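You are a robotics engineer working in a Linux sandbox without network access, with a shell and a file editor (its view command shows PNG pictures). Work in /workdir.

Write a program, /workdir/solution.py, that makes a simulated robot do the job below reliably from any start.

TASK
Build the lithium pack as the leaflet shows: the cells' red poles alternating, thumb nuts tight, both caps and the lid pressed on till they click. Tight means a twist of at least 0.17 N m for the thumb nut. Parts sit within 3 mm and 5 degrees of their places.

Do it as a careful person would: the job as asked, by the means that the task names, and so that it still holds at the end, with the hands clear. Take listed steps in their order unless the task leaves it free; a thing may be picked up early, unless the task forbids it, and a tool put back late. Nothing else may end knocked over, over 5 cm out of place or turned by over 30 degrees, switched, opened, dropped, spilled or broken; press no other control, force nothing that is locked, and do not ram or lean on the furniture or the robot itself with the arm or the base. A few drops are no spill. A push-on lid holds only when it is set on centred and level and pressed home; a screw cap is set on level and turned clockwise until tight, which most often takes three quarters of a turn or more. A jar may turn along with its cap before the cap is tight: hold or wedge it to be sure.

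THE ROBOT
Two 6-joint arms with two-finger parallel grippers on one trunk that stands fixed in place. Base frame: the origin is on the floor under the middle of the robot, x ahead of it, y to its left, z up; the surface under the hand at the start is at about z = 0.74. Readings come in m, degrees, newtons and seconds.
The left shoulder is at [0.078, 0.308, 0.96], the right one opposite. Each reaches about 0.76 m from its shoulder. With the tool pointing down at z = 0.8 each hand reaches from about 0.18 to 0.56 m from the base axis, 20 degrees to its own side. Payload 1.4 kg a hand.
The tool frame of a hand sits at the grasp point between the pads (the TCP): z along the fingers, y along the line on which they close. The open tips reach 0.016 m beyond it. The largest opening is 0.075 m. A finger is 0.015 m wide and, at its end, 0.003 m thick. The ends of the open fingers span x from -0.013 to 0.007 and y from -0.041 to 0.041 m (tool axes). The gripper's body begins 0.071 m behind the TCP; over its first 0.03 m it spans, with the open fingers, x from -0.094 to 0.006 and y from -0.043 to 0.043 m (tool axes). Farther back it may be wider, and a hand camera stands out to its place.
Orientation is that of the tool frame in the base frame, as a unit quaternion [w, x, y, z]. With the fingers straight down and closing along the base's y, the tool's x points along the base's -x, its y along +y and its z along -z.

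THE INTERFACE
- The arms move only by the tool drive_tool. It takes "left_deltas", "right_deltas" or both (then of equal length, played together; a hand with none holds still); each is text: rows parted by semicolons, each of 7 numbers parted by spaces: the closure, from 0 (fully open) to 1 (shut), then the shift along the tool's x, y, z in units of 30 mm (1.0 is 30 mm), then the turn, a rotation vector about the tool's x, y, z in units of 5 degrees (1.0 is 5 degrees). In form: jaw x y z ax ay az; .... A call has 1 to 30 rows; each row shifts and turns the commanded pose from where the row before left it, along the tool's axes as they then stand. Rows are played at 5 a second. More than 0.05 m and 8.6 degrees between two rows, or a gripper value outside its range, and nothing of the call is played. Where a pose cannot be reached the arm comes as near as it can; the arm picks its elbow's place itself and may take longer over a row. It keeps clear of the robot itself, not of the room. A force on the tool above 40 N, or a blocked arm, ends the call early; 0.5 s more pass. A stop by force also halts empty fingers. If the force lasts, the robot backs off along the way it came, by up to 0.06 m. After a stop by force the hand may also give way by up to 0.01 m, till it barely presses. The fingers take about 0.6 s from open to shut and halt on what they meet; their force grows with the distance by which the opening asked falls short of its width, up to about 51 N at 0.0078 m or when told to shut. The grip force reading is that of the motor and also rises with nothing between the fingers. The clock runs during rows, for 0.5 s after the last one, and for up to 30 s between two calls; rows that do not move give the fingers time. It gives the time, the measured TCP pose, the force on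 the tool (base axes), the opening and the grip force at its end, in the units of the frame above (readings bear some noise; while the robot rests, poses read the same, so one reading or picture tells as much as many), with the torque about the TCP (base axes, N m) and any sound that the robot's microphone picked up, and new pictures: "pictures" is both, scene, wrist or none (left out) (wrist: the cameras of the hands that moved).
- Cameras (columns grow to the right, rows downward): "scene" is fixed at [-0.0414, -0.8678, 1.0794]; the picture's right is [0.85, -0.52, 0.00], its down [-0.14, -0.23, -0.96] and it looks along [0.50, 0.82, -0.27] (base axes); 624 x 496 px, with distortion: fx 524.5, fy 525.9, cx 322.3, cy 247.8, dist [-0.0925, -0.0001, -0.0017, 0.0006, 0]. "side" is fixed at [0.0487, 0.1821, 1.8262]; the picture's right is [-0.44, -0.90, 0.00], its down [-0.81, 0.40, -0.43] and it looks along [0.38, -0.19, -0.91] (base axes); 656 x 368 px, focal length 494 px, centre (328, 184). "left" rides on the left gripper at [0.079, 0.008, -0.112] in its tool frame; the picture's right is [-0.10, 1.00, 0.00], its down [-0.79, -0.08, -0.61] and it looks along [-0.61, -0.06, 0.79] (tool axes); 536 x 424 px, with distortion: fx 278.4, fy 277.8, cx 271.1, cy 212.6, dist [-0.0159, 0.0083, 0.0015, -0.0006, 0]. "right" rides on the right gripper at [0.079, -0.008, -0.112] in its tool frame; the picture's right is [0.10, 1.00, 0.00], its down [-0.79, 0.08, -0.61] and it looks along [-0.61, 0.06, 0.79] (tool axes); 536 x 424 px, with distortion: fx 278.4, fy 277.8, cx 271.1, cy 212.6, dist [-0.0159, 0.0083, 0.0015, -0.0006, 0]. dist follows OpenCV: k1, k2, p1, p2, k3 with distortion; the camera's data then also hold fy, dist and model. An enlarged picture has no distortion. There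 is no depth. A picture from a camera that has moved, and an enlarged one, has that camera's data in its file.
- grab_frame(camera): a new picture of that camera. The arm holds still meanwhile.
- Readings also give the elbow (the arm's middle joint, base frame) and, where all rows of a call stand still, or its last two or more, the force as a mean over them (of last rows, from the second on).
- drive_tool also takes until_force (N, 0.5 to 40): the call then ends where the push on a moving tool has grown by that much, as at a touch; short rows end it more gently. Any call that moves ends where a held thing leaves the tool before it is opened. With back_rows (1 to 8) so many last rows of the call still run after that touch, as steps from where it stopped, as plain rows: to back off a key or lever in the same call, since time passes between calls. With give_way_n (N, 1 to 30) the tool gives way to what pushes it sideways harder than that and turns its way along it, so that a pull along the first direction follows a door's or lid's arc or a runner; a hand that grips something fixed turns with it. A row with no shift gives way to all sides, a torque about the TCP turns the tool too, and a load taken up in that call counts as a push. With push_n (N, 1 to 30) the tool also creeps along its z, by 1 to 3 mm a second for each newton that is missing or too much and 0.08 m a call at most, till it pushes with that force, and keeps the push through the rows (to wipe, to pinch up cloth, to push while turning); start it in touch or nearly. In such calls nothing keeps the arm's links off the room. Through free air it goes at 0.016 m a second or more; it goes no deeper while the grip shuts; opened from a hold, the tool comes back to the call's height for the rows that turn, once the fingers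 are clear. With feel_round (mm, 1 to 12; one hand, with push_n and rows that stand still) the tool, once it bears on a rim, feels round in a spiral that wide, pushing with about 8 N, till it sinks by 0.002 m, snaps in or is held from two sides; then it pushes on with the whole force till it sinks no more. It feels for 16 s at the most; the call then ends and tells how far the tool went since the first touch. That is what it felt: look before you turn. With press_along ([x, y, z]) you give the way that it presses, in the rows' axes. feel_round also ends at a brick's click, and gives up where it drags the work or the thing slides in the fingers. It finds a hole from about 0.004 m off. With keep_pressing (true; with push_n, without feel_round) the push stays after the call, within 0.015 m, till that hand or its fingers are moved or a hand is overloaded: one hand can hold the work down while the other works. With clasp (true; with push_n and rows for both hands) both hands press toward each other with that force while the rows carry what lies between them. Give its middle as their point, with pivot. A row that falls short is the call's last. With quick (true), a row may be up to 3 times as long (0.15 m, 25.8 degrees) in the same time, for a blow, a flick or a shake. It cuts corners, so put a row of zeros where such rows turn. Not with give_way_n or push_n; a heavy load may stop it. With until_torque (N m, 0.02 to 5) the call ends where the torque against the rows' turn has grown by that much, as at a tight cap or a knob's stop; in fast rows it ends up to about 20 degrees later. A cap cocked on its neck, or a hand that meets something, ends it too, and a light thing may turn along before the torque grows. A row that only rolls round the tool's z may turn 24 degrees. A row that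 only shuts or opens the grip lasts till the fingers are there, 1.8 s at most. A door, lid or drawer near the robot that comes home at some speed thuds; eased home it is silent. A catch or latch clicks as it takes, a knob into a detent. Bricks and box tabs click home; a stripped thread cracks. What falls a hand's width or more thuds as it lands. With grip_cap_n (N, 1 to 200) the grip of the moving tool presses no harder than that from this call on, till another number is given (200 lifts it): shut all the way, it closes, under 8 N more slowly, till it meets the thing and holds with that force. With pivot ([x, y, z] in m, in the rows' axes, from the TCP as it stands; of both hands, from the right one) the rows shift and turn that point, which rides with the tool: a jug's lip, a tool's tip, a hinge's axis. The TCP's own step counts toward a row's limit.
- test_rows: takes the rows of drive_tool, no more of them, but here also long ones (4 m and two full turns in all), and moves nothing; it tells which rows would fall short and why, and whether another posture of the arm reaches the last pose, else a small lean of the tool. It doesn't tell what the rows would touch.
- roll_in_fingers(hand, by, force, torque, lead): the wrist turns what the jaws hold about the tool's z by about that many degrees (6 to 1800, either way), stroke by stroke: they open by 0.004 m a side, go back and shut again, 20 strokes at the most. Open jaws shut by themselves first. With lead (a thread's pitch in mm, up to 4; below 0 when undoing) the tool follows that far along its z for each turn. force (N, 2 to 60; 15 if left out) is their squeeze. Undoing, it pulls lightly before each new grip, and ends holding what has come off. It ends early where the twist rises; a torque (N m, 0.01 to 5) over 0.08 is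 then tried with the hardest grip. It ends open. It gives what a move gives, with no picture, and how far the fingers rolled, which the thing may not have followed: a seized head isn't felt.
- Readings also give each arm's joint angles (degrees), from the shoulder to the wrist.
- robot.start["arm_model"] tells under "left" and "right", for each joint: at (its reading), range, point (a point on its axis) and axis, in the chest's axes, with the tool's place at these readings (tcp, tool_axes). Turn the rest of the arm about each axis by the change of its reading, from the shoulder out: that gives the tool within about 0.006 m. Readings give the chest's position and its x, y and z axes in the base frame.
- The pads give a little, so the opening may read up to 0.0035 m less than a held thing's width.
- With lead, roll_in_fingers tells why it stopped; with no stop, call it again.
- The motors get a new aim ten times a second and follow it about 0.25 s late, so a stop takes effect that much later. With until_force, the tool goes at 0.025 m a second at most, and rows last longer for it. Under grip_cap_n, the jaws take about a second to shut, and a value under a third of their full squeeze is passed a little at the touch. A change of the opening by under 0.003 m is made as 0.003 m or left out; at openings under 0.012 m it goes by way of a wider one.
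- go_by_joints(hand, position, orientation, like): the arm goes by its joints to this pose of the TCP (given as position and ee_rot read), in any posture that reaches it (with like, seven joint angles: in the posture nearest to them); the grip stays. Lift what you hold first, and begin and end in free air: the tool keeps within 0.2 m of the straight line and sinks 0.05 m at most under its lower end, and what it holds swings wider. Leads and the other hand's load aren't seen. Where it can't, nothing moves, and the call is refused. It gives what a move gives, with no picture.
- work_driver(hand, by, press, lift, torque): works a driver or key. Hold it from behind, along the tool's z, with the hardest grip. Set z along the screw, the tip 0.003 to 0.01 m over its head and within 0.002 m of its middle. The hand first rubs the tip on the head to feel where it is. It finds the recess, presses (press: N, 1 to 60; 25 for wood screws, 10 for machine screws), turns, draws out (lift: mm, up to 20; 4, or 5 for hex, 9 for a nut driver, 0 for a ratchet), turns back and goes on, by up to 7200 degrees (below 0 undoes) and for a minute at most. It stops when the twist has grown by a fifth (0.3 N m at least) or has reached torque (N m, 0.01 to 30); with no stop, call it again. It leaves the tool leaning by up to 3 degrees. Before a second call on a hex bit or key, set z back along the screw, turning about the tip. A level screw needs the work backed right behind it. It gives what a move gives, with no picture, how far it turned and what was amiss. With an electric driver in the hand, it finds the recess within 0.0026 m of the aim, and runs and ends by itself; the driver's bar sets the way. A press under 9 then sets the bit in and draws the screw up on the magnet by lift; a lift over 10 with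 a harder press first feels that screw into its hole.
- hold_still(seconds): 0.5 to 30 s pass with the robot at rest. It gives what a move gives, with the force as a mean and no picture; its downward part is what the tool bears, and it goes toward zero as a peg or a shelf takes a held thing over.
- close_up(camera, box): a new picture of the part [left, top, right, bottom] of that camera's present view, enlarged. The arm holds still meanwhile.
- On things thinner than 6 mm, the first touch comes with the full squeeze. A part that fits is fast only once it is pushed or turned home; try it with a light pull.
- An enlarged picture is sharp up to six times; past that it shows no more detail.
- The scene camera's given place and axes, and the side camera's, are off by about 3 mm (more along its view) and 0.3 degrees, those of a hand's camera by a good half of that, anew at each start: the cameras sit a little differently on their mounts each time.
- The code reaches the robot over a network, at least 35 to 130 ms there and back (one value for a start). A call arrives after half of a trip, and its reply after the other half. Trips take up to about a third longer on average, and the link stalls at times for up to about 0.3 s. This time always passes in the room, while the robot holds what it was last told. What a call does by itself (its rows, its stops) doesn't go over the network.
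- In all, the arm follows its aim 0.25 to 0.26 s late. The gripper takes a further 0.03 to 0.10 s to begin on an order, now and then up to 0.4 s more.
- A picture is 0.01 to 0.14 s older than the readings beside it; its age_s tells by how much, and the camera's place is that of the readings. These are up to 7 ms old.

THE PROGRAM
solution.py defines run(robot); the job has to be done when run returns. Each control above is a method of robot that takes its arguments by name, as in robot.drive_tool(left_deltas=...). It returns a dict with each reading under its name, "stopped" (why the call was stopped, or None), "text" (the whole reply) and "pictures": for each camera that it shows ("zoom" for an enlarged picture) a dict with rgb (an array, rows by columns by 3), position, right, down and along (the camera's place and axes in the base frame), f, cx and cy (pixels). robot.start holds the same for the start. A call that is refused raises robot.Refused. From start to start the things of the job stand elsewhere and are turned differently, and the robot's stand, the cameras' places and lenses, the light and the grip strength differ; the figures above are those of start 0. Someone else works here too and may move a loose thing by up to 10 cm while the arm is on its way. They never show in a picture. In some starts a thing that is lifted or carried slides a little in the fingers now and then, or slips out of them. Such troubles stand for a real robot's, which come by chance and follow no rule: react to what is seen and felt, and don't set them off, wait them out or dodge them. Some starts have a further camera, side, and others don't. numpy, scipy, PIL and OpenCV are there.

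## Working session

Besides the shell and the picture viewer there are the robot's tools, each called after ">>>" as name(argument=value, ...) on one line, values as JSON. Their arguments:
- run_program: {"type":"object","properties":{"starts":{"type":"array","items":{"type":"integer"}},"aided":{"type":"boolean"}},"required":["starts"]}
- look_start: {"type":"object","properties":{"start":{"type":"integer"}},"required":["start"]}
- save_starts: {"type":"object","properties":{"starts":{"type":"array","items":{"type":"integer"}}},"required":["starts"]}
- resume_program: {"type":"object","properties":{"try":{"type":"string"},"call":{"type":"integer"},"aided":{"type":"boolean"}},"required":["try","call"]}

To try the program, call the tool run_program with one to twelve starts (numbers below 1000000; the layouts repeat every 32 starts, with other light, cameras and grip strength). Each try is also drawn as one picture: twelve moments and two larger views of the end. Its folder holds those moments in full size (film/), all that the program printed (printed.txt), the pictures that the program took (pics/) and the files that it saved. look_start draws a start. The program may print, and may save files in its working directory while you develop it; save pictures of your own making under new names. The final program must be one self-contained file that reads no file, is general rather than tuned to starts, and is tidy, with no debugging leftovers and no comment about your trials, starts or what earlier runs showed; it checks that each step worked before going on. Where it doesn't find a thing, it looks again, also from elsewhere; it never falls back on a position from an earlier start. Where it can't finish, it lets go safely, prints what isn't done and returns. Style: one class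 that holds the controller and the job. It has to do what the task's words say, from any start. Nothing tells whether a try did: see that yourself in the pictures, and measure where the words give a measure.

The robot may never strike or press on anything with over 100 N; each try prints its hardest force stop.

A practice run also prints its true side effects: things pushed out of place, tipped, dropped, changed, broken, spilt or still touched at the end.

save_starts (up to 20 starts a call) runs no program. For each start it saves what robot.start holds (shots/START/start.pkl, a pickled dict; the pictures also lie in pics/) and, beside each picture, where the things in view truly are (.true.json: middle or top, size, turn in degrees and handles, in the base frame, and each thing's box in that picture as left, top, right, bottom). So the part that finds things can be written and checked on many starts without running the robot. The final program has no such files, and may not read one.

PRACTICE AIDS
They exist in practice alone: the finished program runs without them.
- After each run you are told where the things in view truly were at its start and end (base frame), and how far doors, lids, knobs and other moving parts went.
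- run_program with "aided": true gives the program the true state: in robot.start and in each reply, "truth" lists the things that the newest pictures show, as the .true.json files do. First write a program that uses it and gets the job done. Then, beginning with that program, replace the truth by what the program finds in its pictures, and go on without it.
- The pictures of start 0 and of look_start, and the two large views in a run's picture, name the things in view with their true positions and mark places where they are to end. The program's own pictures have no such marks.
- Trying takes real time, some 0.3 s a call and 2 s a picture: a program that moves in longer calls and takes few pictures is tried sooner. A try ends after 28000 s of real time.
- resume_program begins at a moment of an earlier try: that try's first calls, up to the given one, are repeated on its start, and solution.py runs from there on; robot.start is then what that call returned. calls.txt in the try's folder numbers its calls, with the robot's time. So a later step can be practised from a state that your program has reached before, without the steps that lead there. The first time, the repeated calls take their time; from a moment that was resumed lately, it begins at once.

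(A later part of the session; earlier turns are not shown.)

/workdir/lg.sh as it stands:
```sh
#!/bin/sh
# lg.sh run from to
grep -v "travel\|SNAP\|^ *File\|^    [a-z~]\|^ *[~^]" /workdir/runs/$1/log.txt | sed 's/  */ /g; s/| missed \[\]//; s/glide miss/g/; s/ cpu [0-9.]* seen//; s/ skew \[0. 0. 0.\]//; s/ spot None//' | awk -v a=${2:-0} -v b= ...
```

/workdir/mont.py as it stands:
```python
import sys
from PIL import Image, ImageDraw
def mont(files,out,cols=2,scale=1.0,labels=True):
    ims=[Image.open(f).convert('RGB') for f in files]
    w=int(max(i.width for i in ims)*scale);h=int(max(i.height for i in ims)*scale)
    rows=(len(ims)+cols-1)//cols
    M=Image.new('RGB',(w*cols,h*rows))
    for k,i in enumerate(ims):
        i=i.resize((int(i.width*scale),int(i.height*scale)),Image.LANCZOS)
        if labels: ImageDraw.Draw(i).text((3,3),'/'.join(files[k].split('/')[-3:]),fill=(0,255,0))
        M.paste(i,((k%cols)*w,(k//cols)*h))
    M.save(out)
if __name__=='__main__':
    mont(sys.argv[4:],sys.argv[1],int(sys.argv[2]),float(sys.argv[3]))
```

View /workdir/runs/042_start171/film.png

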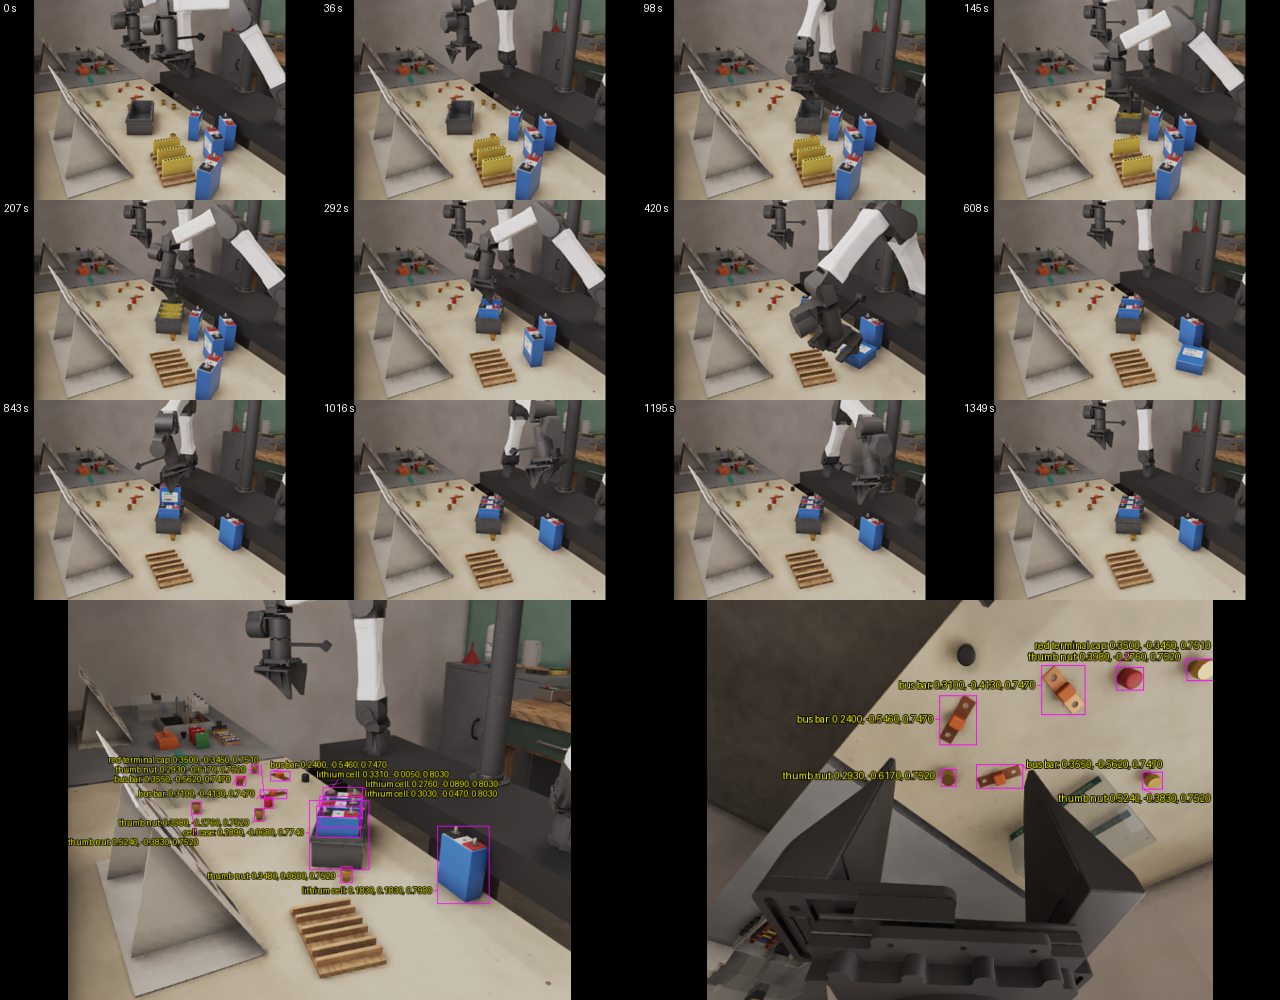

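```bash
cd /workdir; ./lg.sh 042_start171 226 239 200;  ./lg.sh 042_start171 260 274 200; ls runs/042_start171/ov | awk '$1>"0215" && $1<"0292"' | tr '\n' ' '; python3 mont.py tmp/a.png 2 1 $(ls runs/042_start171/ov/* | awk -F/ '$4>"0226" && $4<"0238"' | tail -2) $(ls runs/042_start171/ov/* | awk -F/ '$4>"0262" && $4<"0273"' | tail -2) $(ls runs/042_start171/pics/*zoom*.png | sed -n '2p;4p')
```

```text
 226 347.0 forget cell 5
 226 347.0 look right cell4 cell5  
 226 347.0 fill cell at (-25, 0)
 226 347.0 stand_up [left cell 5 tilt 70 g77 cost 11.8 spot [0.242, 0.221]]
 226 347.0 take [left cell 5 tilt 70 g77 cost 11.8 spot [0.242, 0.221]]
 229 359.3 jaws 69.0 -> 68.6 0.0
 231 362.7 look left nut13 cell5 rack1  
 231 362.7 line_up left cell 5 0.0015
 232 364.3 g [-0.2 1.2 -1.1] [-0.2 0.1 -0.3] F [-3.4 -0.1 1.8] z 58.2
 233 364.3 look left cell5 rack1  
 234 366.0 g [ 0.1 -0. -0.4] [-0.2 0.1 -0.3] F [-1.4 0.1 1.2] z 25.8
 234 366.0 line_up left cell 5 0.0012
 235 366.0 look left cell5 rack1  
 236 367.7 jaws 0.0 -> 0.0 40.9
 237 369.0 jaws 69.0 -> 69.3 0.0
 238 370.6 g [-3.3 -0.3 -2.8] [-0.2 0.3 -0.1] F [ 1.8 0. -0.8] z 62.4
 238 370.6 forget cell 5
 238 370.6 TROUBLE the fingers missed the cell
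 238 370.6 recover
 238 370.6 search cell 5
 238 370.6 look_at 
 260 398.6 look left nut13 cell5 rack1  
 260 398.6 TROUBLE things have moved round the cell
 260 398.6 recover
 260 398.6 search 
 260 398.6 fill cell at (-25, 0)
 260 398.6 stand_up [left cell 5 tilt 90 g76 cost 16.2 spot [0.329, 0.249]]
 260 398.6 take [left cell 5 tilt 90 g76 cost 16.2 spot [0.329, 0.249]]
 261 400.2 jaws 69.0 -> 69.0 0.0
 263 401.6 look left cell5 rack1  
 263 401.6 line_up left cell 5 0.0015
 264 402.9 g [ 1.8 -0.3 3.1] [ 0.3 -0.2 -0.2] F [ 0.3 -0.2 0.7] z 60.9
 265 403.8 g [ 0.5 -0.9 0.7] [-0.1 -0.3 0.2] F [0.5 0.8 0.8] z 58.4
 266 403.8 look left cell5 rack1  
 267 405.4 g [-1.6 -1.3 0.2] [-0.1 -0.3 0.3] F [0.6 0.3 1.2] z 24.9
 267 405.4 line_up left cell 5 0.0012
 268 406.4 g [-1.1 -1. -0.7] [-0.1 -0.2 0.2] F [ 3.8 -0.9 -0.7] z 23.9
 269 407.2 g [-0.4 0.4 -0.6] [-0.2 -0.1 0.1] F [-0.4 -0.1 -0.2] z 24.0
 270 407.2 look left cell5 rack1  
 271 408.7 jaws 0.0 -> 0.0 41.1
 272 409.9 jaws 69.0 -> 69.3 0.1
 273 411.6 g [-2.2 0.8 -3.5] [-0.4 0.8 0.2] F [ 0.7 -0.1 -4.1] z 60.1
 273 411.6 forget cell 5
 273 411.6 TROUBLE the fingers missed the cell
 273 411.6 recover
 273 411.6 search cell 5
 273 411.6 look_at 
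0219.jpg 0226.jpg 0231.jpg 0233.jpg 0235.jpg 0242.jpg 0245.jpg 0247.jpg 0250.jpg 0257.jpg 0260.jpg 0263.jpg 0266.jpg 0270.jpg 0277.jpg 0280.jpg 0282.jpg 0285.jpg 
```

View /workdir/tmp/a.png

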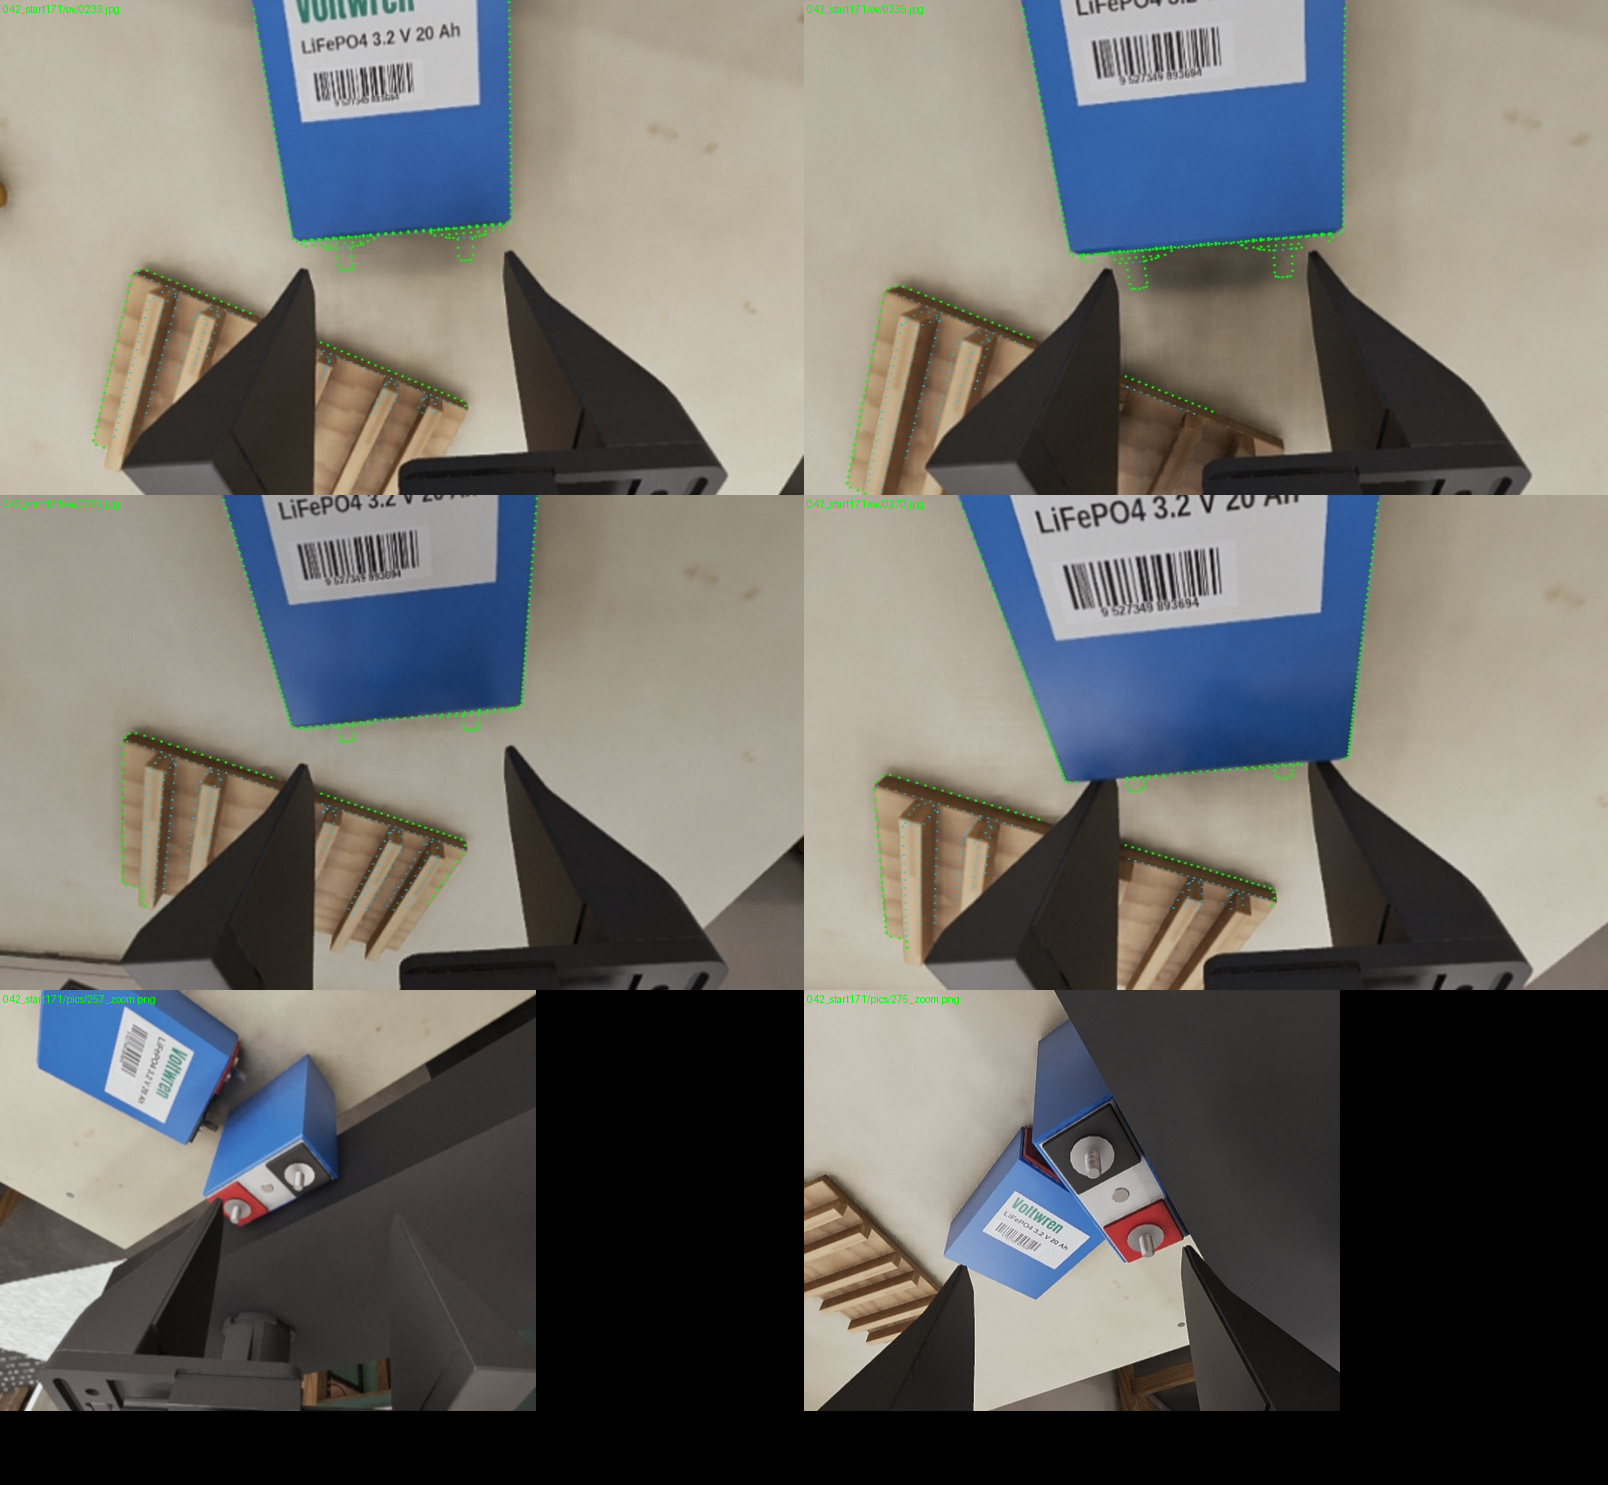

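```bash
cd /workdir; sed -n 72,124p src/30_shapes.py; cat src/40_picture.py | sed -n 60,128p
```

```text
    return solids


def cell_solids():
    solids = [block(36, 80, 1.5, 100, "blue"), block(32, 75.6, 100, 100.5, "white")]
    for side, paint in ((-1, "red"), (1, "dark")):
        solids += [block(29.6, 26.7, 100.5, 102.5, paint, 0, side * 24.5), drum(17, 102.5, 105, "white", 0, side * 25),
                   drum(6, 105, 115, "white", 0, side * 25, sides=12)]
    return solids


def spacer_solids():
    """Only the outer vents have edges, lest a fit settle one vent off."""
    vents = [block(8, 5.7, 62, 62.05, "dark", 0, y) for y in range(-36, 37, 9)]
    for vent in vents[1:-1]:
        vent.edges = vent.edges[:0]
    return [block(12, 88, 0, 62, "yellow")] + vents


def cap_solids(paint):
    return [drum(7.4, 0, 0.05, "hole", sides=16), drum(22, 0.8, 18.5, paint), drum(22, 18.5, 21, paint, taper=1), drum(20, 21, 22, paint, taper=2.5)]


def gripper_solids(opening):
    """The fingers and the part of the body that the hand camera sees."""
    half, solids = opening / MM / 2, []
    for side in (-1, 1):
        cuts = [rectangle(back, front, side * (half + inner), side * (half + outer), z) for back, front, inner, outer, z in
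                ((-7, 5.2, 0.4, 3.25, 15.65), (-30.7, 5.7, 1.15, 7.5, -11), (-73.7, 6, 4.9, 26.6, -58))]
        solids += [prism(cuts[0], cuts[1], "dark"), prism(cuts[1], cuts[2], "dark")]
    return solids + [block(106, max(2 * half + 52, 96), -125, -57, "dark", -45)]


BAYS = (-75, -25, 25, 75)
SOLIDS = {
    "case": case_solids(),
    "cell": cell_solids(),
    "rack": [block(168, 100, 0.5, 8, "brown")] + [block(6, 96, 8, 20, "brown", x + dx) for x in (-55, 0, 55) for dx in (-10, 10)],
    "lid": [block(79.4, 14.4, 87.3, 111, "green")],
    "tipped lid": [block(79.4, 23.7, 46.3, 60.7, "green", 0, 99), block(189, 15.6, 107, 107.4, "green", 0, 11)],
    "spacer": spacer_solids(),
    "bar": [block(72.4, 20.3, 0.5, 2, "brown"), block(17, 20.5, 2, 12.5, "orange"), block(17, 20.5, 12.5, 14, "orange", taper=1.5)]
    + [drum(7, 2, 2.05, "table", x, sides=16) for x in (-25, 25)],
    "nut": [drum(15, 1, 13, "yellow"), drum(21.5, 13, 24, "yellow")],
    "red cap": cap_solids("red"),
    "black cap": cap_solids("dark"),
    "body": [block(330, 900, 785, 836, "dark")],
}
# How a kind is first spotted: its telling paints, the place of that patch and the patch's radius.
SIGNS = {"case": ("dark", (0, 0, 40), 50), "cell": ("red", (0, -24.5, 102.5), 14), "rack": ("yellow", (0, 0, 50), 50),
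         "lid": ("green", (0, 0, 100), 22), "spacer": ("yellow", (0, 0, 35), 30), "bar": ("orange", (0, 0, 10), 10),
         "nut": ("yellow", (0, 0, 16), 11), "red cap": ("red", (0, 0, 12), 11), "black cap": ("dark", (0, 0, 12), 11),
         "tipped lid": ("green", (0, 99, 54), 22)}
    keep = (inside.all(1) & (pick(scene.owner, beside)[0] == 0).any(1) & (sharp | (np.ptp(paints[:, 2:6], axis=1) == 0))
            & (pick(scene.near, beside)[0].min(1) * (seen[:, 2] * (1 - 1.5 / scene.scale / view.lens[0]) - 0.4 * MM) < 1)
            & ~pick(blocked, pixels + [[-reach - 1], [0], [reach + 1]] * normals[:, None])[0].any(1))
    return Record(points=points[keep], normals=normals[keep], paints=paints[keep], sharp=sharp[keep])


SIDES = np.array([-4.3, -3.3, -2.3, -1.3, 1.3, 2.3, 3.3, 4.3])
NEARNESS = np.array([0.15, 0.25, 0.3, 0.3])


def find_edges(view, marks, pose, reach):
    """Where the picture's edge lies along each normal (pixels), and whether one was found.

    The paints choose the edge, and the steepest change of colour near it gives its exact place."""
    pixels, normals = project(view.lens, apply(pose, marks.points))[:, None], marks.normals[:, None]
    step = max(1, reach / 8)
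    half = int(np.ceil(reach / step))
    profile = pick(view.shades, pixels + np.arange(-half - 4, half + 5)[:, None] * step * normals)[0]
    profile = profile[:, np.arange(2 * half + 1)[:, None] + np.rint(SIDES).astype(int) + 4]
    likeness = LIKENESS[profile, marks.paints[:, None]]
    inner = np.maximum(marks.paints[:, 3], marks.paints[:, 4])[:, None, None]
    likeness = np.where(marks.paints[:, None] == 0, (likeness + 1 - LIKENESS[profile, inner]) / 2, likeness)
    merit = (likeness[..., :4] @ NEARNESS) * (likeness[..., 4:] @ NEARNESS[::-1]) * (1 - np.linspace(-0.5, 0.5, 2 * half + 1)**2)
    chosen = marks.sharp & (merit.max(1) > 0.25)
    found, shift = chosen | (reach < 4), chosen * (merit.argmax(1) - half) * step
    fine = np.arange(-4, 4.1, 0.5)
    line = pixels + (shift[:, None] + fine * step)[..., None] * normals
    colours = sum(cv2.remap(view.rgb, (line + side * normals[..., ::-1] * [1, -1]).astype(np.float32), None,
                            cv2.INTER_LINEAR, borderMode=cv2.BORDER_REPLICATE) for side in (-1.5, -0.5, 0.5, 1.5)) / 4
    slope, fine = norm(colours[:, 2:] - colours[:, :-2], axis=2), fine[1:-1]
    row, peak = np.arange(len(slope)), (slope * np.exp(-fine**2 / 12))[:, 1:-1].argmax(1) + 1
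    for _ in range(2):
        peak = np.clip(peak + np.sign(slope[row, peak + 1] - slope[row, peak - 1]).astype(int)
                       * (slope[row, peak] < np.maximum(slope[row, peak + 1], slope[row, peak - 1])), 1, len(fine) - 2)
    before, top, after = slope[row, peak - 1], slope[row, peak], slope[row, peak + 1]
    found &= (top >= before) & (top >= after) & (top > np.where(marks.sharp, 9, 4))
    shift = shift + step * (fine[peak] + 0.25 * (before - after) / np.minimum(before - 2 * top + after, -1e-6))
    return shift + (pixels * normals).sum((1, 2)), found


def agreement(view, points, poses, blocked):
    """How many pixels a thing explains at each pose, less those it contradicts, and how many it covers."""
    seen = apply(poses, points[:, :3])
    eyes = -(poses[..., None, :3, 3] @ poses[..., :3, :3])[..., 0, :]
    facing = np.maximum(eyes @ points[:, 3:6].T - (points[:, :3] * points[:, 3:6]).sum(1), 0)
    shade, inside = pick(np.where(blocked, -1, view.shades), project(view.lens, seen))
    area = facing * points[:, 6] * view.lens[0]**2 / np.maximum(seen[..., 2], 0.03)**3
    covered = area * (inside & (shade >= 0))
    return (covered * (LIKENESS[shade, points[:, 7].astype(int)] - 0.4)).sum(-1), covered.sum(-1), area.sum(-1)


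def blurred(fit, spread):
    """A fit whose own error has a further covariance."""
    blur = inv(np.eye(6) + fit.information @ spread)
    return Record(**vars(fit) | {"information": blur @ fit.information, "pull": blur @ fit.pull})


def best_step(merit, spread, count=500):
    """The small motion of most merit, by ever narrower random sampling within a covariance."""
    dice = np.random.default_rng(0)
    values, vectors = np.linalg.eigh(spread)
    basis, best = vectors * np.sqrt(np.maximum(values, 0)), np.zeros((1, 6))
    for width in (1, 0.35, 0.15, 0.07, 0.03):
        tries = np.vstack([best, best[dice.integers(len(best), size=count)] + width * dice.normal(size=(count, 6))])
        scores = merit(tries @ basis.T)
        best, count = tries[np.argsort(-scores + 0.004 * abs(scores) * np.square(tries).sum(1))[:12]], 160
    return basis @ best[0]
```

```bash
cd /workdir && ls && wc -l src/*.py && cat src/30_shapes.py src/35_job.py
```

```text
__pycache__
chaos.py
dev.py
dev_solution.py
devrun.py
e1.py
e10.py
e11.py
e12.py
e13.py
e14.py
e15.py
e16.py
e17.py
e18.py
e19.py
e2.py
e20.py
e21.py
e22.py
e23.py
e24.py
e25.py
e26.py
e27.py
e3.py
e4.py
ed.py
ev.py
kin.py
lab
lg.sh
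make.sh
mont.py
off.py
pack.py
pack_v1.py
pics
runs
sheet.py
sheet2.py
shots
sl.sh
solution.py
src
src_tmp
src_v1
src_v2
src_v3
src_v4
src_v5
src_v6
src_v7
src_v8
st.py
start0
t1.py
t10.py
t100.py
t101.py
t102.py
t103.py
t104.py
t105.py
t11.py
t12.py
t13.py
t14.py
t2.py
t20.py
t21.py
t22.py
t23.py
t3.py
t30.py
t31.py
t32.py
t33.py
t34.py
t35.py
t36.py
t37.py
t38.py
t39.py
t4.py
t40.py
t41.py
t42.py
t43.py
t44.py
t45.py
t46.py
t47.py
t48.py
t49.py
t5.py
t50.py
t51.py
t52.py
t53.py
t54.py
t55.py
t56.py
t57.py
t6.py
t60.py
t61.py
t62.py
t63.py
t64.py
t65.py
t66.py
t67.py
t68.py
t69.py
t7.py
t70.py
t71.py
t72.py
t73.py
t74.py
t75.py
t76.py
t77.py
t78.py
t79.py
t8.py
t80.py
t81.py
t82.py
t83.py
t84.py
t85.py
t86.py
t87.py
t88.py
t89.py
t9.py
t90.py
t91.py
t92.py
t93.py
t94.py
t95.py
t96.py
t97.py
t98.py
t99.py
tmp
top.py
   136 src/10_head.py
    42 src/20_colour.py
   197 src/30_shapes.py
    97 src/35_job.py
   128 src/40_picture.py
   583 src/60_class.py
   181 src/70_motion.py
   247 src/75_plan.py
   424 src/80_job.py
     4 src/90_run.py
  2039 total
# ---------------------------------------------------------------- shapes (mm; origin under the middle)

def prism(low, high, paint):
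    """A convex solid between two polygons: corners, face planes, and edges with their two faces."""
    corners, n = np.vstack([low, high]) * MM, len(low)
    i, j = np.arange(n), np.roll(np.arange(n), -1)
    normals = np.vstack([np.cross(corners[j + n] - corners[i], corners[i + n] - corners[j]),
                         np.cross(corners[i], corners[j]).sum(0), np.cross(corners[i + n], corners[j + n]).sum(0)])
    middles = np.vstack([(corners[i] + corners[j] + corners[i + n] + corners[j + n]) / 4, corners[0], corners[n]])
    normals *= (np.sign(((middles - corners.mean(0)) * normals).sum(1)) / norm(normals, axis=1))[:, None]
    edges = np.vstack([np.c_[i, j, i, 0 * i + n], np.c_[i + n, j + n, i, 0 * i + n + 1], np.c_[j, j + n, j, i]])
    facets = np.vstack([np.c_[i, j, j + n, i], np.c_[i, j + n, i + n, i], np.c_[0 * i, i, j, 0 * i + n],
                        np.c_[0 * i + n, i + n, j + n, 0 * i + n + 1]])
    return Record(corners=corners, normals=normals, offsets=(middles * normals).sum(1), edges=edges,
                  facets=facets, paint=PAINTS.index(paint))


def rectangle(x0, x1, y0, y1, z):
    return np.array([(x0, y0, z), (x1, y0, z), (x1, y1, z), (x0, y1, z)])


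def block(dx, dy, z0, z1, paint, x=0, y=0, taper=0):
    return prism(*(rectangle(x - dx / 2 + t, x + dx / 2 - t, y - dy / 2 + t, y + dy / 2 - t, z)
                   for z, t in ((z0, 0), (z1, taper))), paint)


def drum(width, z0, z1, paint, x=0, y=0, taper=0, sides=24):
    angle = np.arange(sides) * 2 * np.pi / sides
    return prism(*(np.c_[x + r * np.cos(angle), y + r * np.sin(angle), 0 * angle + z]
                   for z, r in ((z0, width / 2), (z1, width / 2 - taper))), paint)


def assemble(solids):
    """Joins solids into one shape, so that all its corners and edges are handled at once."""
    first = np.cumsum([0] + [len(s.corners) for s in solids])
    faces = np.cumsum([0] + [len(s.normals) for s in solids])
    return Record(solids=solids, first=first[:-1], corners=np.vstack([s.corners for s in solids]),
                  normals=np.vstack([s.normals for s in solids]), offsets=np.concatenate([s.offsets for s in solids]),
                  edges=np.vstack([s.edges + [c, c, f, f] for s, c, f in zip(solids, first, faces)]))


def skin(solids, count=90):
    """Points spread over the outer surface, as rows of place, normal, area and paint."""
    dice, rows = np.random.default_rng(0), []
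    for paint in {s.paint for s in solids}:
        mine = [s for s in solids if s.paint == paint]
        facets = np.vstack([s.corners[s.facets[:, :3]] for s in mine])
        normals = np.vstack([s.normals[s.facets[:, 3]] for s in mine])
        areas = norm(np.cross(facets[:, 1] - facets[:, 0], facets[:, 2] - facets[:, 0]), axis=1) / 2
        tries = 20 * count
        pick = dice.choice(len(areas), tries, p=areas / areas.sum())
        points = (dice.dirichlet(np.ones(3), tries)[..., None] * facets[pick]).sum(1)
        off = points + 0.6 * MM * normals[pick]
        outer = np.flatnonzero(~np.any([(off @ s.normals.T < s.offsets).all(1) for s in solids], 0))
        area = areas.sum() * len(outer) / tries
        kept = outer[:int(np.clip(area / 1e-4, count / 3, 3 * count)) if len(solids) > 4 else 2 * count]
        rows.append(np.c_[points[kept], normals[pick[kept]], np.full((len(kept), 2), [area / len(kept), paint])])
    return np.vstack(rows)


def case_solids():
    solids = [block(188, 90, 4, 5, "dark")]
    for side in (-1, 1):
        for dx, dy, x, y in ((195.2, 4, 0, side * 46.6), (4, 89.2, side * 95.6, 0)):
            solids += [block(dx, dy, 1.2, 67, "dark", x, y), block(dx, dy, 67, 68, "dark", x, y, taper=1)]
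        solids += [block(203, 3.9, 54, 57.5, "dark", 0, side * 50.55), block(3.9, 97.2, 54, 57.5, "dark", side * 99.55)]
        for x in BAYS:
            solids += [block(37, 4.1, 3, 66.7, "dark", x, side * 42.55), block(37, 4.1, 66.7, 68, "dark", x, side * 42.55, 1.3)]
    for k, x in enumerate(BAYS):
        solids += [block(30, 0.5, 17.7, 45.7, ("red", "dark")[k % 2], x, -48.85), block(16.6, 0.1, 29.7, 33.7, "white", x, -49.15)]
        solids += [block(4, 0.1, 23.4, 40, "white", x, -49.16)] * (k % 2 == 0)
    return solids


def cell_solids():
    solids = [block(36, 80, 1.5, 100, "blue"), block(32, 75.6, 100, 100.5, "white")]
    for side, paint in ((-1, "red"), (1, "dark")):
        solids += [block(29.6, 26.7, 100.5, 102.5, paint, 0, side * 24.5), drum(17, 102.5, 105, "white", 0, side * 25),
                   drum(6, 105, 115, "white", 0, side * 25, sides=12)]
    return solids


def spacer_solids():
    """Only the outer vents have edges, lest a fit settle one vent off."""
    vents = [block(8, 5.7, 62, 62.05, "dark", 0, y) for y in range(-36, 37, 9)]
    for vent in vents[1:-1]:
        vent.edges = vent.edges[:0]
    return [block(12, 88, 0, 62, "yellow")] + vents


def cap_solids(paint):
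    return [drum(7.4, 0, 0.05, "hole", sides=16), drum(22, 0.8, 18.5, paint), drum(22, 18.5, 21, paint, taper=1), drum(20, 21, 22, paint, taper=2.5)]


def gripper_solids(opening):
    """The fingers and the part of the body that the hand camera sees."""
    half, solids = opening / MM / 2, []
    for side in (-1, 1):
        cuts = [rectangle(back, front, side * (half + inner), side * (half + outer), z) for back, front, inner, outer, z in
                ((-7, 5.2, 0.4, 3.25, 15.65), (-30.7, 5.7, 1.15, 7.5, -11), (-73.7, 6, 4.9, 26.6, -58))]
        solids += [prism(cuts[0], cuts[1], "dark"), prism(cuts[1], cuts[2], "dark")]
    return solids + [block(106, max(2 * half + 52, 96), -125, -57, "dark", -45)]


BAYS = (-75, -25, 25, 75)
SOLIDS = {
    "case": case_solids(),
    "cell": cell_solids(),
    "rack": [block(168, 100, 0.5, 8, "brown")] + [block(6, 96, 8, 20, "brown", x + dx) for x in (-55, 0, 55) for dx in (-10, 10)],
    "lid": [block(79.4, 14.4, 87.3, 111, "green")],
    "tipped lid": [block(79.4, 23.7, 46.3, 60.7, "green", 0, 99), block(189, 15.6, 107, 107.4, "green", 0, 11)],
    "spacer": spacer_solids(),
    "bar": [block(72.4, 20.3, 0.5, 2, "brown"), block(17, 20.5, 2, 12.5, "orange"), block(17, 20.5, 12.5, 14, "orange", taper=1.5)]
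    + [drum(7, 2, 2.05, "table", x, sides=16) for x in (-25, 25)],
    "nut": [drum(15, 1, 13, "yellow"), drum(21.5, 13, 24, "yellow")],
    "red cap": cap_solids("red"),
    "black cap": cap_solids("dark"),
    "body": [block(330, 900, 785, 836, "dark")],
}
# How a kind is first spotted: its telling paints, the place of that patch and the patch's radius.
SIGNS = {"case": ("dark", (0, 0, 40), 50), "cell": ("red", (0, -24.5, 102.5), 14), "rack": ("yellow", (0, 0, 50), 50),
         "lid": ("green", (0, 0, 100), 22), "spacer": ("yellow", (0, 0, 35), 30), "bar": ("orange", (0, 0, 10), 10),
         "nut": ("yellow", (0, 0, 16), 11), "red cap": ("red", (0, 0, 12), 11), "black cap": ("dark", (0, 0, 12), 11),
         "tipped lid": ("green", (0, 99, 54), 22)}
LOST_SIGNS = SIGNS | {"cell": ("blue", (0, 0, 50), 40), "bar": ("orange brown", (0, 0, 7), 16)}
# What stands in the way of a hand: boxes of length, width, foot, top, x and y.
BOXES = {
    "case": [(203, 12, 0, 68, 0, y) for y in (-46.5, 46.5)] + [(8, 105, 0, 68, x, 0) for x in (-97.5, 97.5)],
    "cell": [(36, 80, 0, 104, 0, 0)] + [(6, 6, 104, 115, 0, y) for y in (-25, 25)],
    "rack": [(168, 100, 0, 20, 0, 0)],
    "lid": [(205, 107, 0, 87, 0, 0), (80, 14, 87, 111, 0, 0)],
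    "tipped lid": [(205, 87, 0, 107, 0, 43.5), (80, 24, 46, 61, 0, 99)],
    "spacer": [(12, 88, 0, 62, 0, 0)],
    "bar": [(72, 20, 0, 2, 0, 0), (17, 20, 2, 14, 0, 0)],
    "nut": [(20, 20, 0, 24, 0, 0)],
    "red cap": [(20, 20, 0, 22, 0, 0)],
    "black cap": [(20, 20, 0, 22, 0, 0)],
    "pack": [(203, 105, 0, 68, 0, 0), (186, 80, 68, 135, 0, 0)],
    "body": [(340, 920, 530, 856, 0, 0), (120, 120, 700, 1700, 0, 0)] + [(120, 120, 800, 1400, 60, y) for y in (-300, 300)],
}
# How high a fallen part lies on other things; on the case it is the lid.
DECKS = {"rack": 10, "cell": 105, "lid": 87, "case": 66}
ROUND = ("nut", "red cap", "black cap")
SMALL = ROUND + ("bar",)
TOPPLING = SMALL + ("spacer", "cell", "lid")


def free_motions(kind, spread):
    """A covariance without a round kind's turn about its own axis, which makes no difference."""
    free = np.r_[np.ones(5), kind not in ROUND]
    return spread * np.outer(free, free)


def hand_balls(opening):
    """The hand as balls in the tool frame, like the camera's SIGHT: rows of centre and radius."""
    half, balls = opening / MM / 2, []
    for z, back, thick in ((14, -7, 3.5), (8, -12, 4), (0, -19, 5), (-10, -28, 7), (-22, -39, 12), (-36, -52, 17), (-52, -68, 24)):
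        for x in np.linspace(6 - thick / 2, back + thick / 2, 3 if z > -5 else 4):
            balls += [(x, side * (half + thick / 2), z, thick / 2) for side in (-1, 1)]
    balls += [(x, side * (half + out + more), z, radius) for x, out, z, radius in ((-72, 8, -50, 7), (-88, 10, -55, 6))
              for side in (-1, 1) for more in (0, 11)]
    wide = max(half + 12, 32)
    balls += [(x, y, -80, 16) for x in (-80, -55, -30, -8) for y in np.linspace(-wide, wide, 4)]
    balls += [(-44, 0, z, 36) for z in (-115, -150, -185)] + [(x, 0, -125, 8) for x in (10, 30, 50, 70)] + [(90, 0, -122, 20)]
    return np.array(balls) * MM


CORE = np.array([[0, 0, 0.008, 0]])
WRIST = np.array([(0, 0, 0, 42), (55, 0, -70, 34), (80, 0, -70, 34)]) * MM
SIGHT = np.linspace((0.079, 0, -0.112, 0.004), (0.012, 0, -0.002, 0.004), 12)


def box_points(boxes):
    """A held thing as points along the edges of its boxes."""
    points = []
    for dx, dy, z0, z1, x, y in boxes:
        steps = [np.linspace(a, b, int((b - a) / 25) + 2) for a, b in ((x - dx / 2, x + dx / 2), (y - dy / 2, y + dy / 2), (z0, z1))]
        points += [p for p in product(*steps) if sum(v in (s[0], s[-1]) for v, s in zip(p, steps)) >= 2]
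    return np.array(points) * MM


BOUNDS = {kind: np.percentile(box_points(boxes), (0, 100), 0) for kind, boxes in BOXES.items()}


def footprint(kind, poses):
    """The middle and the half edges of the box round a kind, seen from above."""
    low, high = BOUNDS[kind]
    return apply(poses, (low + high)[None] / 2)[..., 0, :2], poses[..., :2, :3] * (high - low) / 2


def apart(kind, poses, other_kind, other_pose):
    """The gap between two footprints; below zero where they overlap."""
    (middle, edges), (other_middle, other_edges) = footprint(kind, poses), footprint(other_kind, other_pose)
    ways = np.concatenate(np.broadcast_arrays(poses[..., :2, :3], other_pose[:2, :3]), -1)
    edges = np.concatenate(np.broadcast_arrays(edges, other_edges), -1)
    gaps = abs((middle - other_middle)[..., None, :] @ ways)[..., 0, :] - abs(np.swapaxes(edges, -1, -2) @ ways).sum(-2)
    return np.where(norm(ways, axis=-2) > 0.5, gaps, -np.inf).max(-1)
# ---------------------------------------------------------------- the pack, and how its parts are gripped

STOCK = {"case": 1, "rack": 1, "cell": 4, "lid": 1, "spacer": 3, "bar": 3, "nut": 6, "red cap": 1, "black cap": 1}
FLOOR, STUD_SPAN, COLLAR_SPAN = 5, 56, 61
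STUDS = np.array([[0, -25, 105], [0, 25, 105]]) * MM
# The leaflet's steps: kind, and x, y, z (mm) and yaw in the case.  The marks are on its -y wall, with + at the -x end.
LEAFLET = ([("spacer", x, 0, FLOOR, 0) for x in (-50, 0, 50)]
           + [("cell", x, 0, FLOOR, yaw) for x, yaw in ((-75, 0), (25, 0), (-25, 180), (75, 180))]
           + [("bar", x, y, FLOOR + 105, 0) for x, y in ((-50, 25), (0, -25), (50, 25))]
           + [("nut", x, y, FLOOR + 107, 0) for x, y in ((-75, 25), (-25, 25), (-25, -25), (25, -25), (25, 25), (75, 25))]
           + [("red cap", -75, -25, FLOOR + 105, 0), ("black cap", 75, -25, FLOOR + 105, 0), ("lid", 0, 0, 57.5, 0)])


def toppled(kind, turn):
    """The pose of a kind that has turned over and lies on the origin."""
    corners = apply(rigid(turn=turn * DEG), assemble(SOLIDS[kind]).corners)
    low, high = corners.min(0), corners.max(0)
    return rigid(-np.r_[(low + high)[:2] / 2, low[2]], turn * DEG)


def resting(sides, tip, bite, tilts, rest=np.eye(4)):
    """One way for a kind to rest, with grasps on its sides (yaw, width, cost, x, y) at the fingertips' height and bite."""
    grasps = []
    for (yaw, width, cost, x, y), tilt in product(sides, np.array(tilts) * DEG):
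        height = tip + bite / 2 * np.cos(tilt) + max(5 * np.sin(tilt), -7 * np.sin(tilt))
        pose = inv(rest) @ planar(x * MM, y * MM, height * MM, yaw * DEG) @ rigid(turn=-tilt * Y) @ DOWN @ rigid((bite / 2 - 16) * MM * Z)
        grasps.append((pose, width * MM, cost))
    return Record(rest=rest, grasps=grasps, bite=bite * MM, middle=rigid((tip + bite / 2) * MM * Z))


def grip(turns, upright, *fallen, gap=5, entry=0, rise=0, weight=0.0, skews=((0, 0),)):
    """How a kind is handled.  A grasp that suits two of its rests turns it from one to the other.

    It looks the same in so many turns.  The fingers open by gap on each side.  Its seat takes it from entry
    above, and it clears the pack at rise.  Where it is hard to reach, the closing fingers may skew and lean it."""
    poses, widths, costs = map(np.array, zip(*(grasp for way in (upright, *fallen) for grasp in way.grasps)))
    rests = {way.rest.tobytes(): way.rest for way in (upright, *fallen)}
    return Record(poses=poses, widths=widths, costs=costs, rests=np.array(list(rests.values())), hinged=widths == COLLAR_SPAN * MM,
                  hanging=widths == STUD_SPAN * MM,
                  turns=planar(0, 0, 0, np.arange(turns) * 2 * np.pi / turns), bite=upright.bite, gap=gap * MM,
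                  entry=entry * MM, rise=max(entry + 10, rise) * MM, weight=weight,
                  skews=[upright.middle @ rigid(turn=skew * DEG * Z) @ rigid(turn=lean * DEG * Y) @ inv(upright.middle) for skew, lean in skews])


def opening_for(kind, width, skew=np.eye(4)):
    """How far the fingers open for a grasp."""
    return min(WIDEST, width + 2 * GRIPS[kind].gap + abs(twist(skew)[3:]) @ [0, 0.034, 0.063])


def round_grip(kind, width, length, tip, bite, middle, entry):
    sides, lying = [(0, width, 0, 0, 0)], toppled(kind, 90 * Y)
    return grip(24, resting(sides, tip, bite, ROLLING), resting([(0, width, 2, 0, 0)], min(tip + 2.5, 15), 9, (55,)),
                resting([(yaw, width, 0, middle, 0) for yaw in (0, 180)], (width - bite) / 2, bite, (0, 25), lying),
                resting([(yaw, length, 1, 0, 0) for yaw in (90, -90)], 4, 13, (0,), lying),
                resting(sides, bite - 6.5, bite, (-38, 52), toppled(kind, 180 * Y)), entry=entry)


def awkward_cell():
    """A far cell that faces the arm is lifted by its studs.  Lying flat, it is too wide for the fingers, which hinge it up by them."""
    yield resting([(yaw, STUD_SPAN, 5, 0, 0) for yaw in (0, 180)], 105.5, 12, (40, 52, 60))
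    for flip in planar(0, 0, 0, np.array([0, np.pi])):
        on_edge, flat = toppled("cell", 90 * X) @ flip, toppled("cell", 90 * Y) @ flip
        yield resting([(yaw, 36, 1, 0, 0) for yaw in (90, -90)], 53, 27, (0, 25), on_edge)
        yield resting([(0, COLLAR_SPAN, 0, 56.5, 0)], 9, 12, (0, -20, -35), flat)
        yield resting([(180, COLLAR_SPAN, 0, 57.5, 0)], 8, 12, (48,), flat)


def lies_flat(poses):
    return abs(poses[..., 2, 0]) > 0.7


WIDEST, LIFT, RELAY = 0.075, 0.012, 5
TILTS = (-20, 0, 10, 20, 30, 40, 52)
ROLLING = TILTS + (-45, -38, 45)
GRIPS = {
    "case": grip(2, resting([(yaw, 8, 0, 97.5, 0) for yaw in (90, -90)] + [(yaw, 12, 1, x, 46.5) for yaw in (0, 180) for x in (-25, 25)],
                            48, 20, (0, 15, 30)), gap=8),
    "spacer": grip(2, resting([(90, 12, 0, 0, 0)], 42, 20, ROLLING + (60,)),
                   resting([(yaw, 62, 0, 0, 0) for yaw in (90, -90)], 2, 9, (-38, 0, 25, 45, 52), toppled("spacer", 90 * Y)),
                   resting([], 68, 20, (), toppled("spacer", 90 * X)), gap=7, entry=64),
    "cell": grip(1, resting([(yaw, 36, abs(y) / 5, 0, y) for yaw in (90, -90) for y in (0, -22, 22)], 73, 27, ROLLING + (60,)),
                 *awkward_cell(), gap=4, entry=64, rise=120, weight=5.7, skews=list(product((0, 20, -20), (0, 10, -10, 20, -20)))),
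    "bar": grip(2, resting([(90, 17, 0, 0, 0), (0, 20.5, 2.5, 0, 0)], 3.5, 10, ROLLING),
                resting([(yaw, 13.5, 0, 0, 0) for yaw in (0, 180)], 5, 12, (0, 20, 40), toppled("bar", 90 * X)),
                resting([(90, 72.4, 2, 0, 0)], 6, 12, (-38, 0, 52), toppled("bar", 180 * X)),
                entry=10, skews=[(skew, 0) for skew in (0, 20, -20)]),
    "nut": round_grip("nut", 21.5, 23.5, 15, 9, 6, entry=8),
    "red cap": round_grip("red cap", 22, 22, 8, 14, -1, entry=10),
    "black cap": round_grip("black cap", 22, 22, 8, 14, -1, entry=10),
    "lid": grip(2, resting([(0, 14.4, 0, 0, 0)], 90, 21, TILTS[1:] + (60,)), gap=7, entry=11, rise=85, weight=1.5,
                skews=[(skew, 0) for skew in (0, 20, -20, 35, -35, 50, -50)]),
}
CLICKING, TIGHT, HOVER = ("red cap", "black cap", "lid"), 0.22, 0.006
ROUND_ABOUT = [radius * MM * np.array([np.cos(2.4 * k), np.sin(2.4 * k), 0])
               for k, radius in enumerate((0, 0, 1.2, 1.2, 1.2, 2, 2, 2, 2.6, 2.6))]
ON_NUT = raised(GRIPS["nut"].poses[TILTS.index(0)], 1.5 * MM)
```

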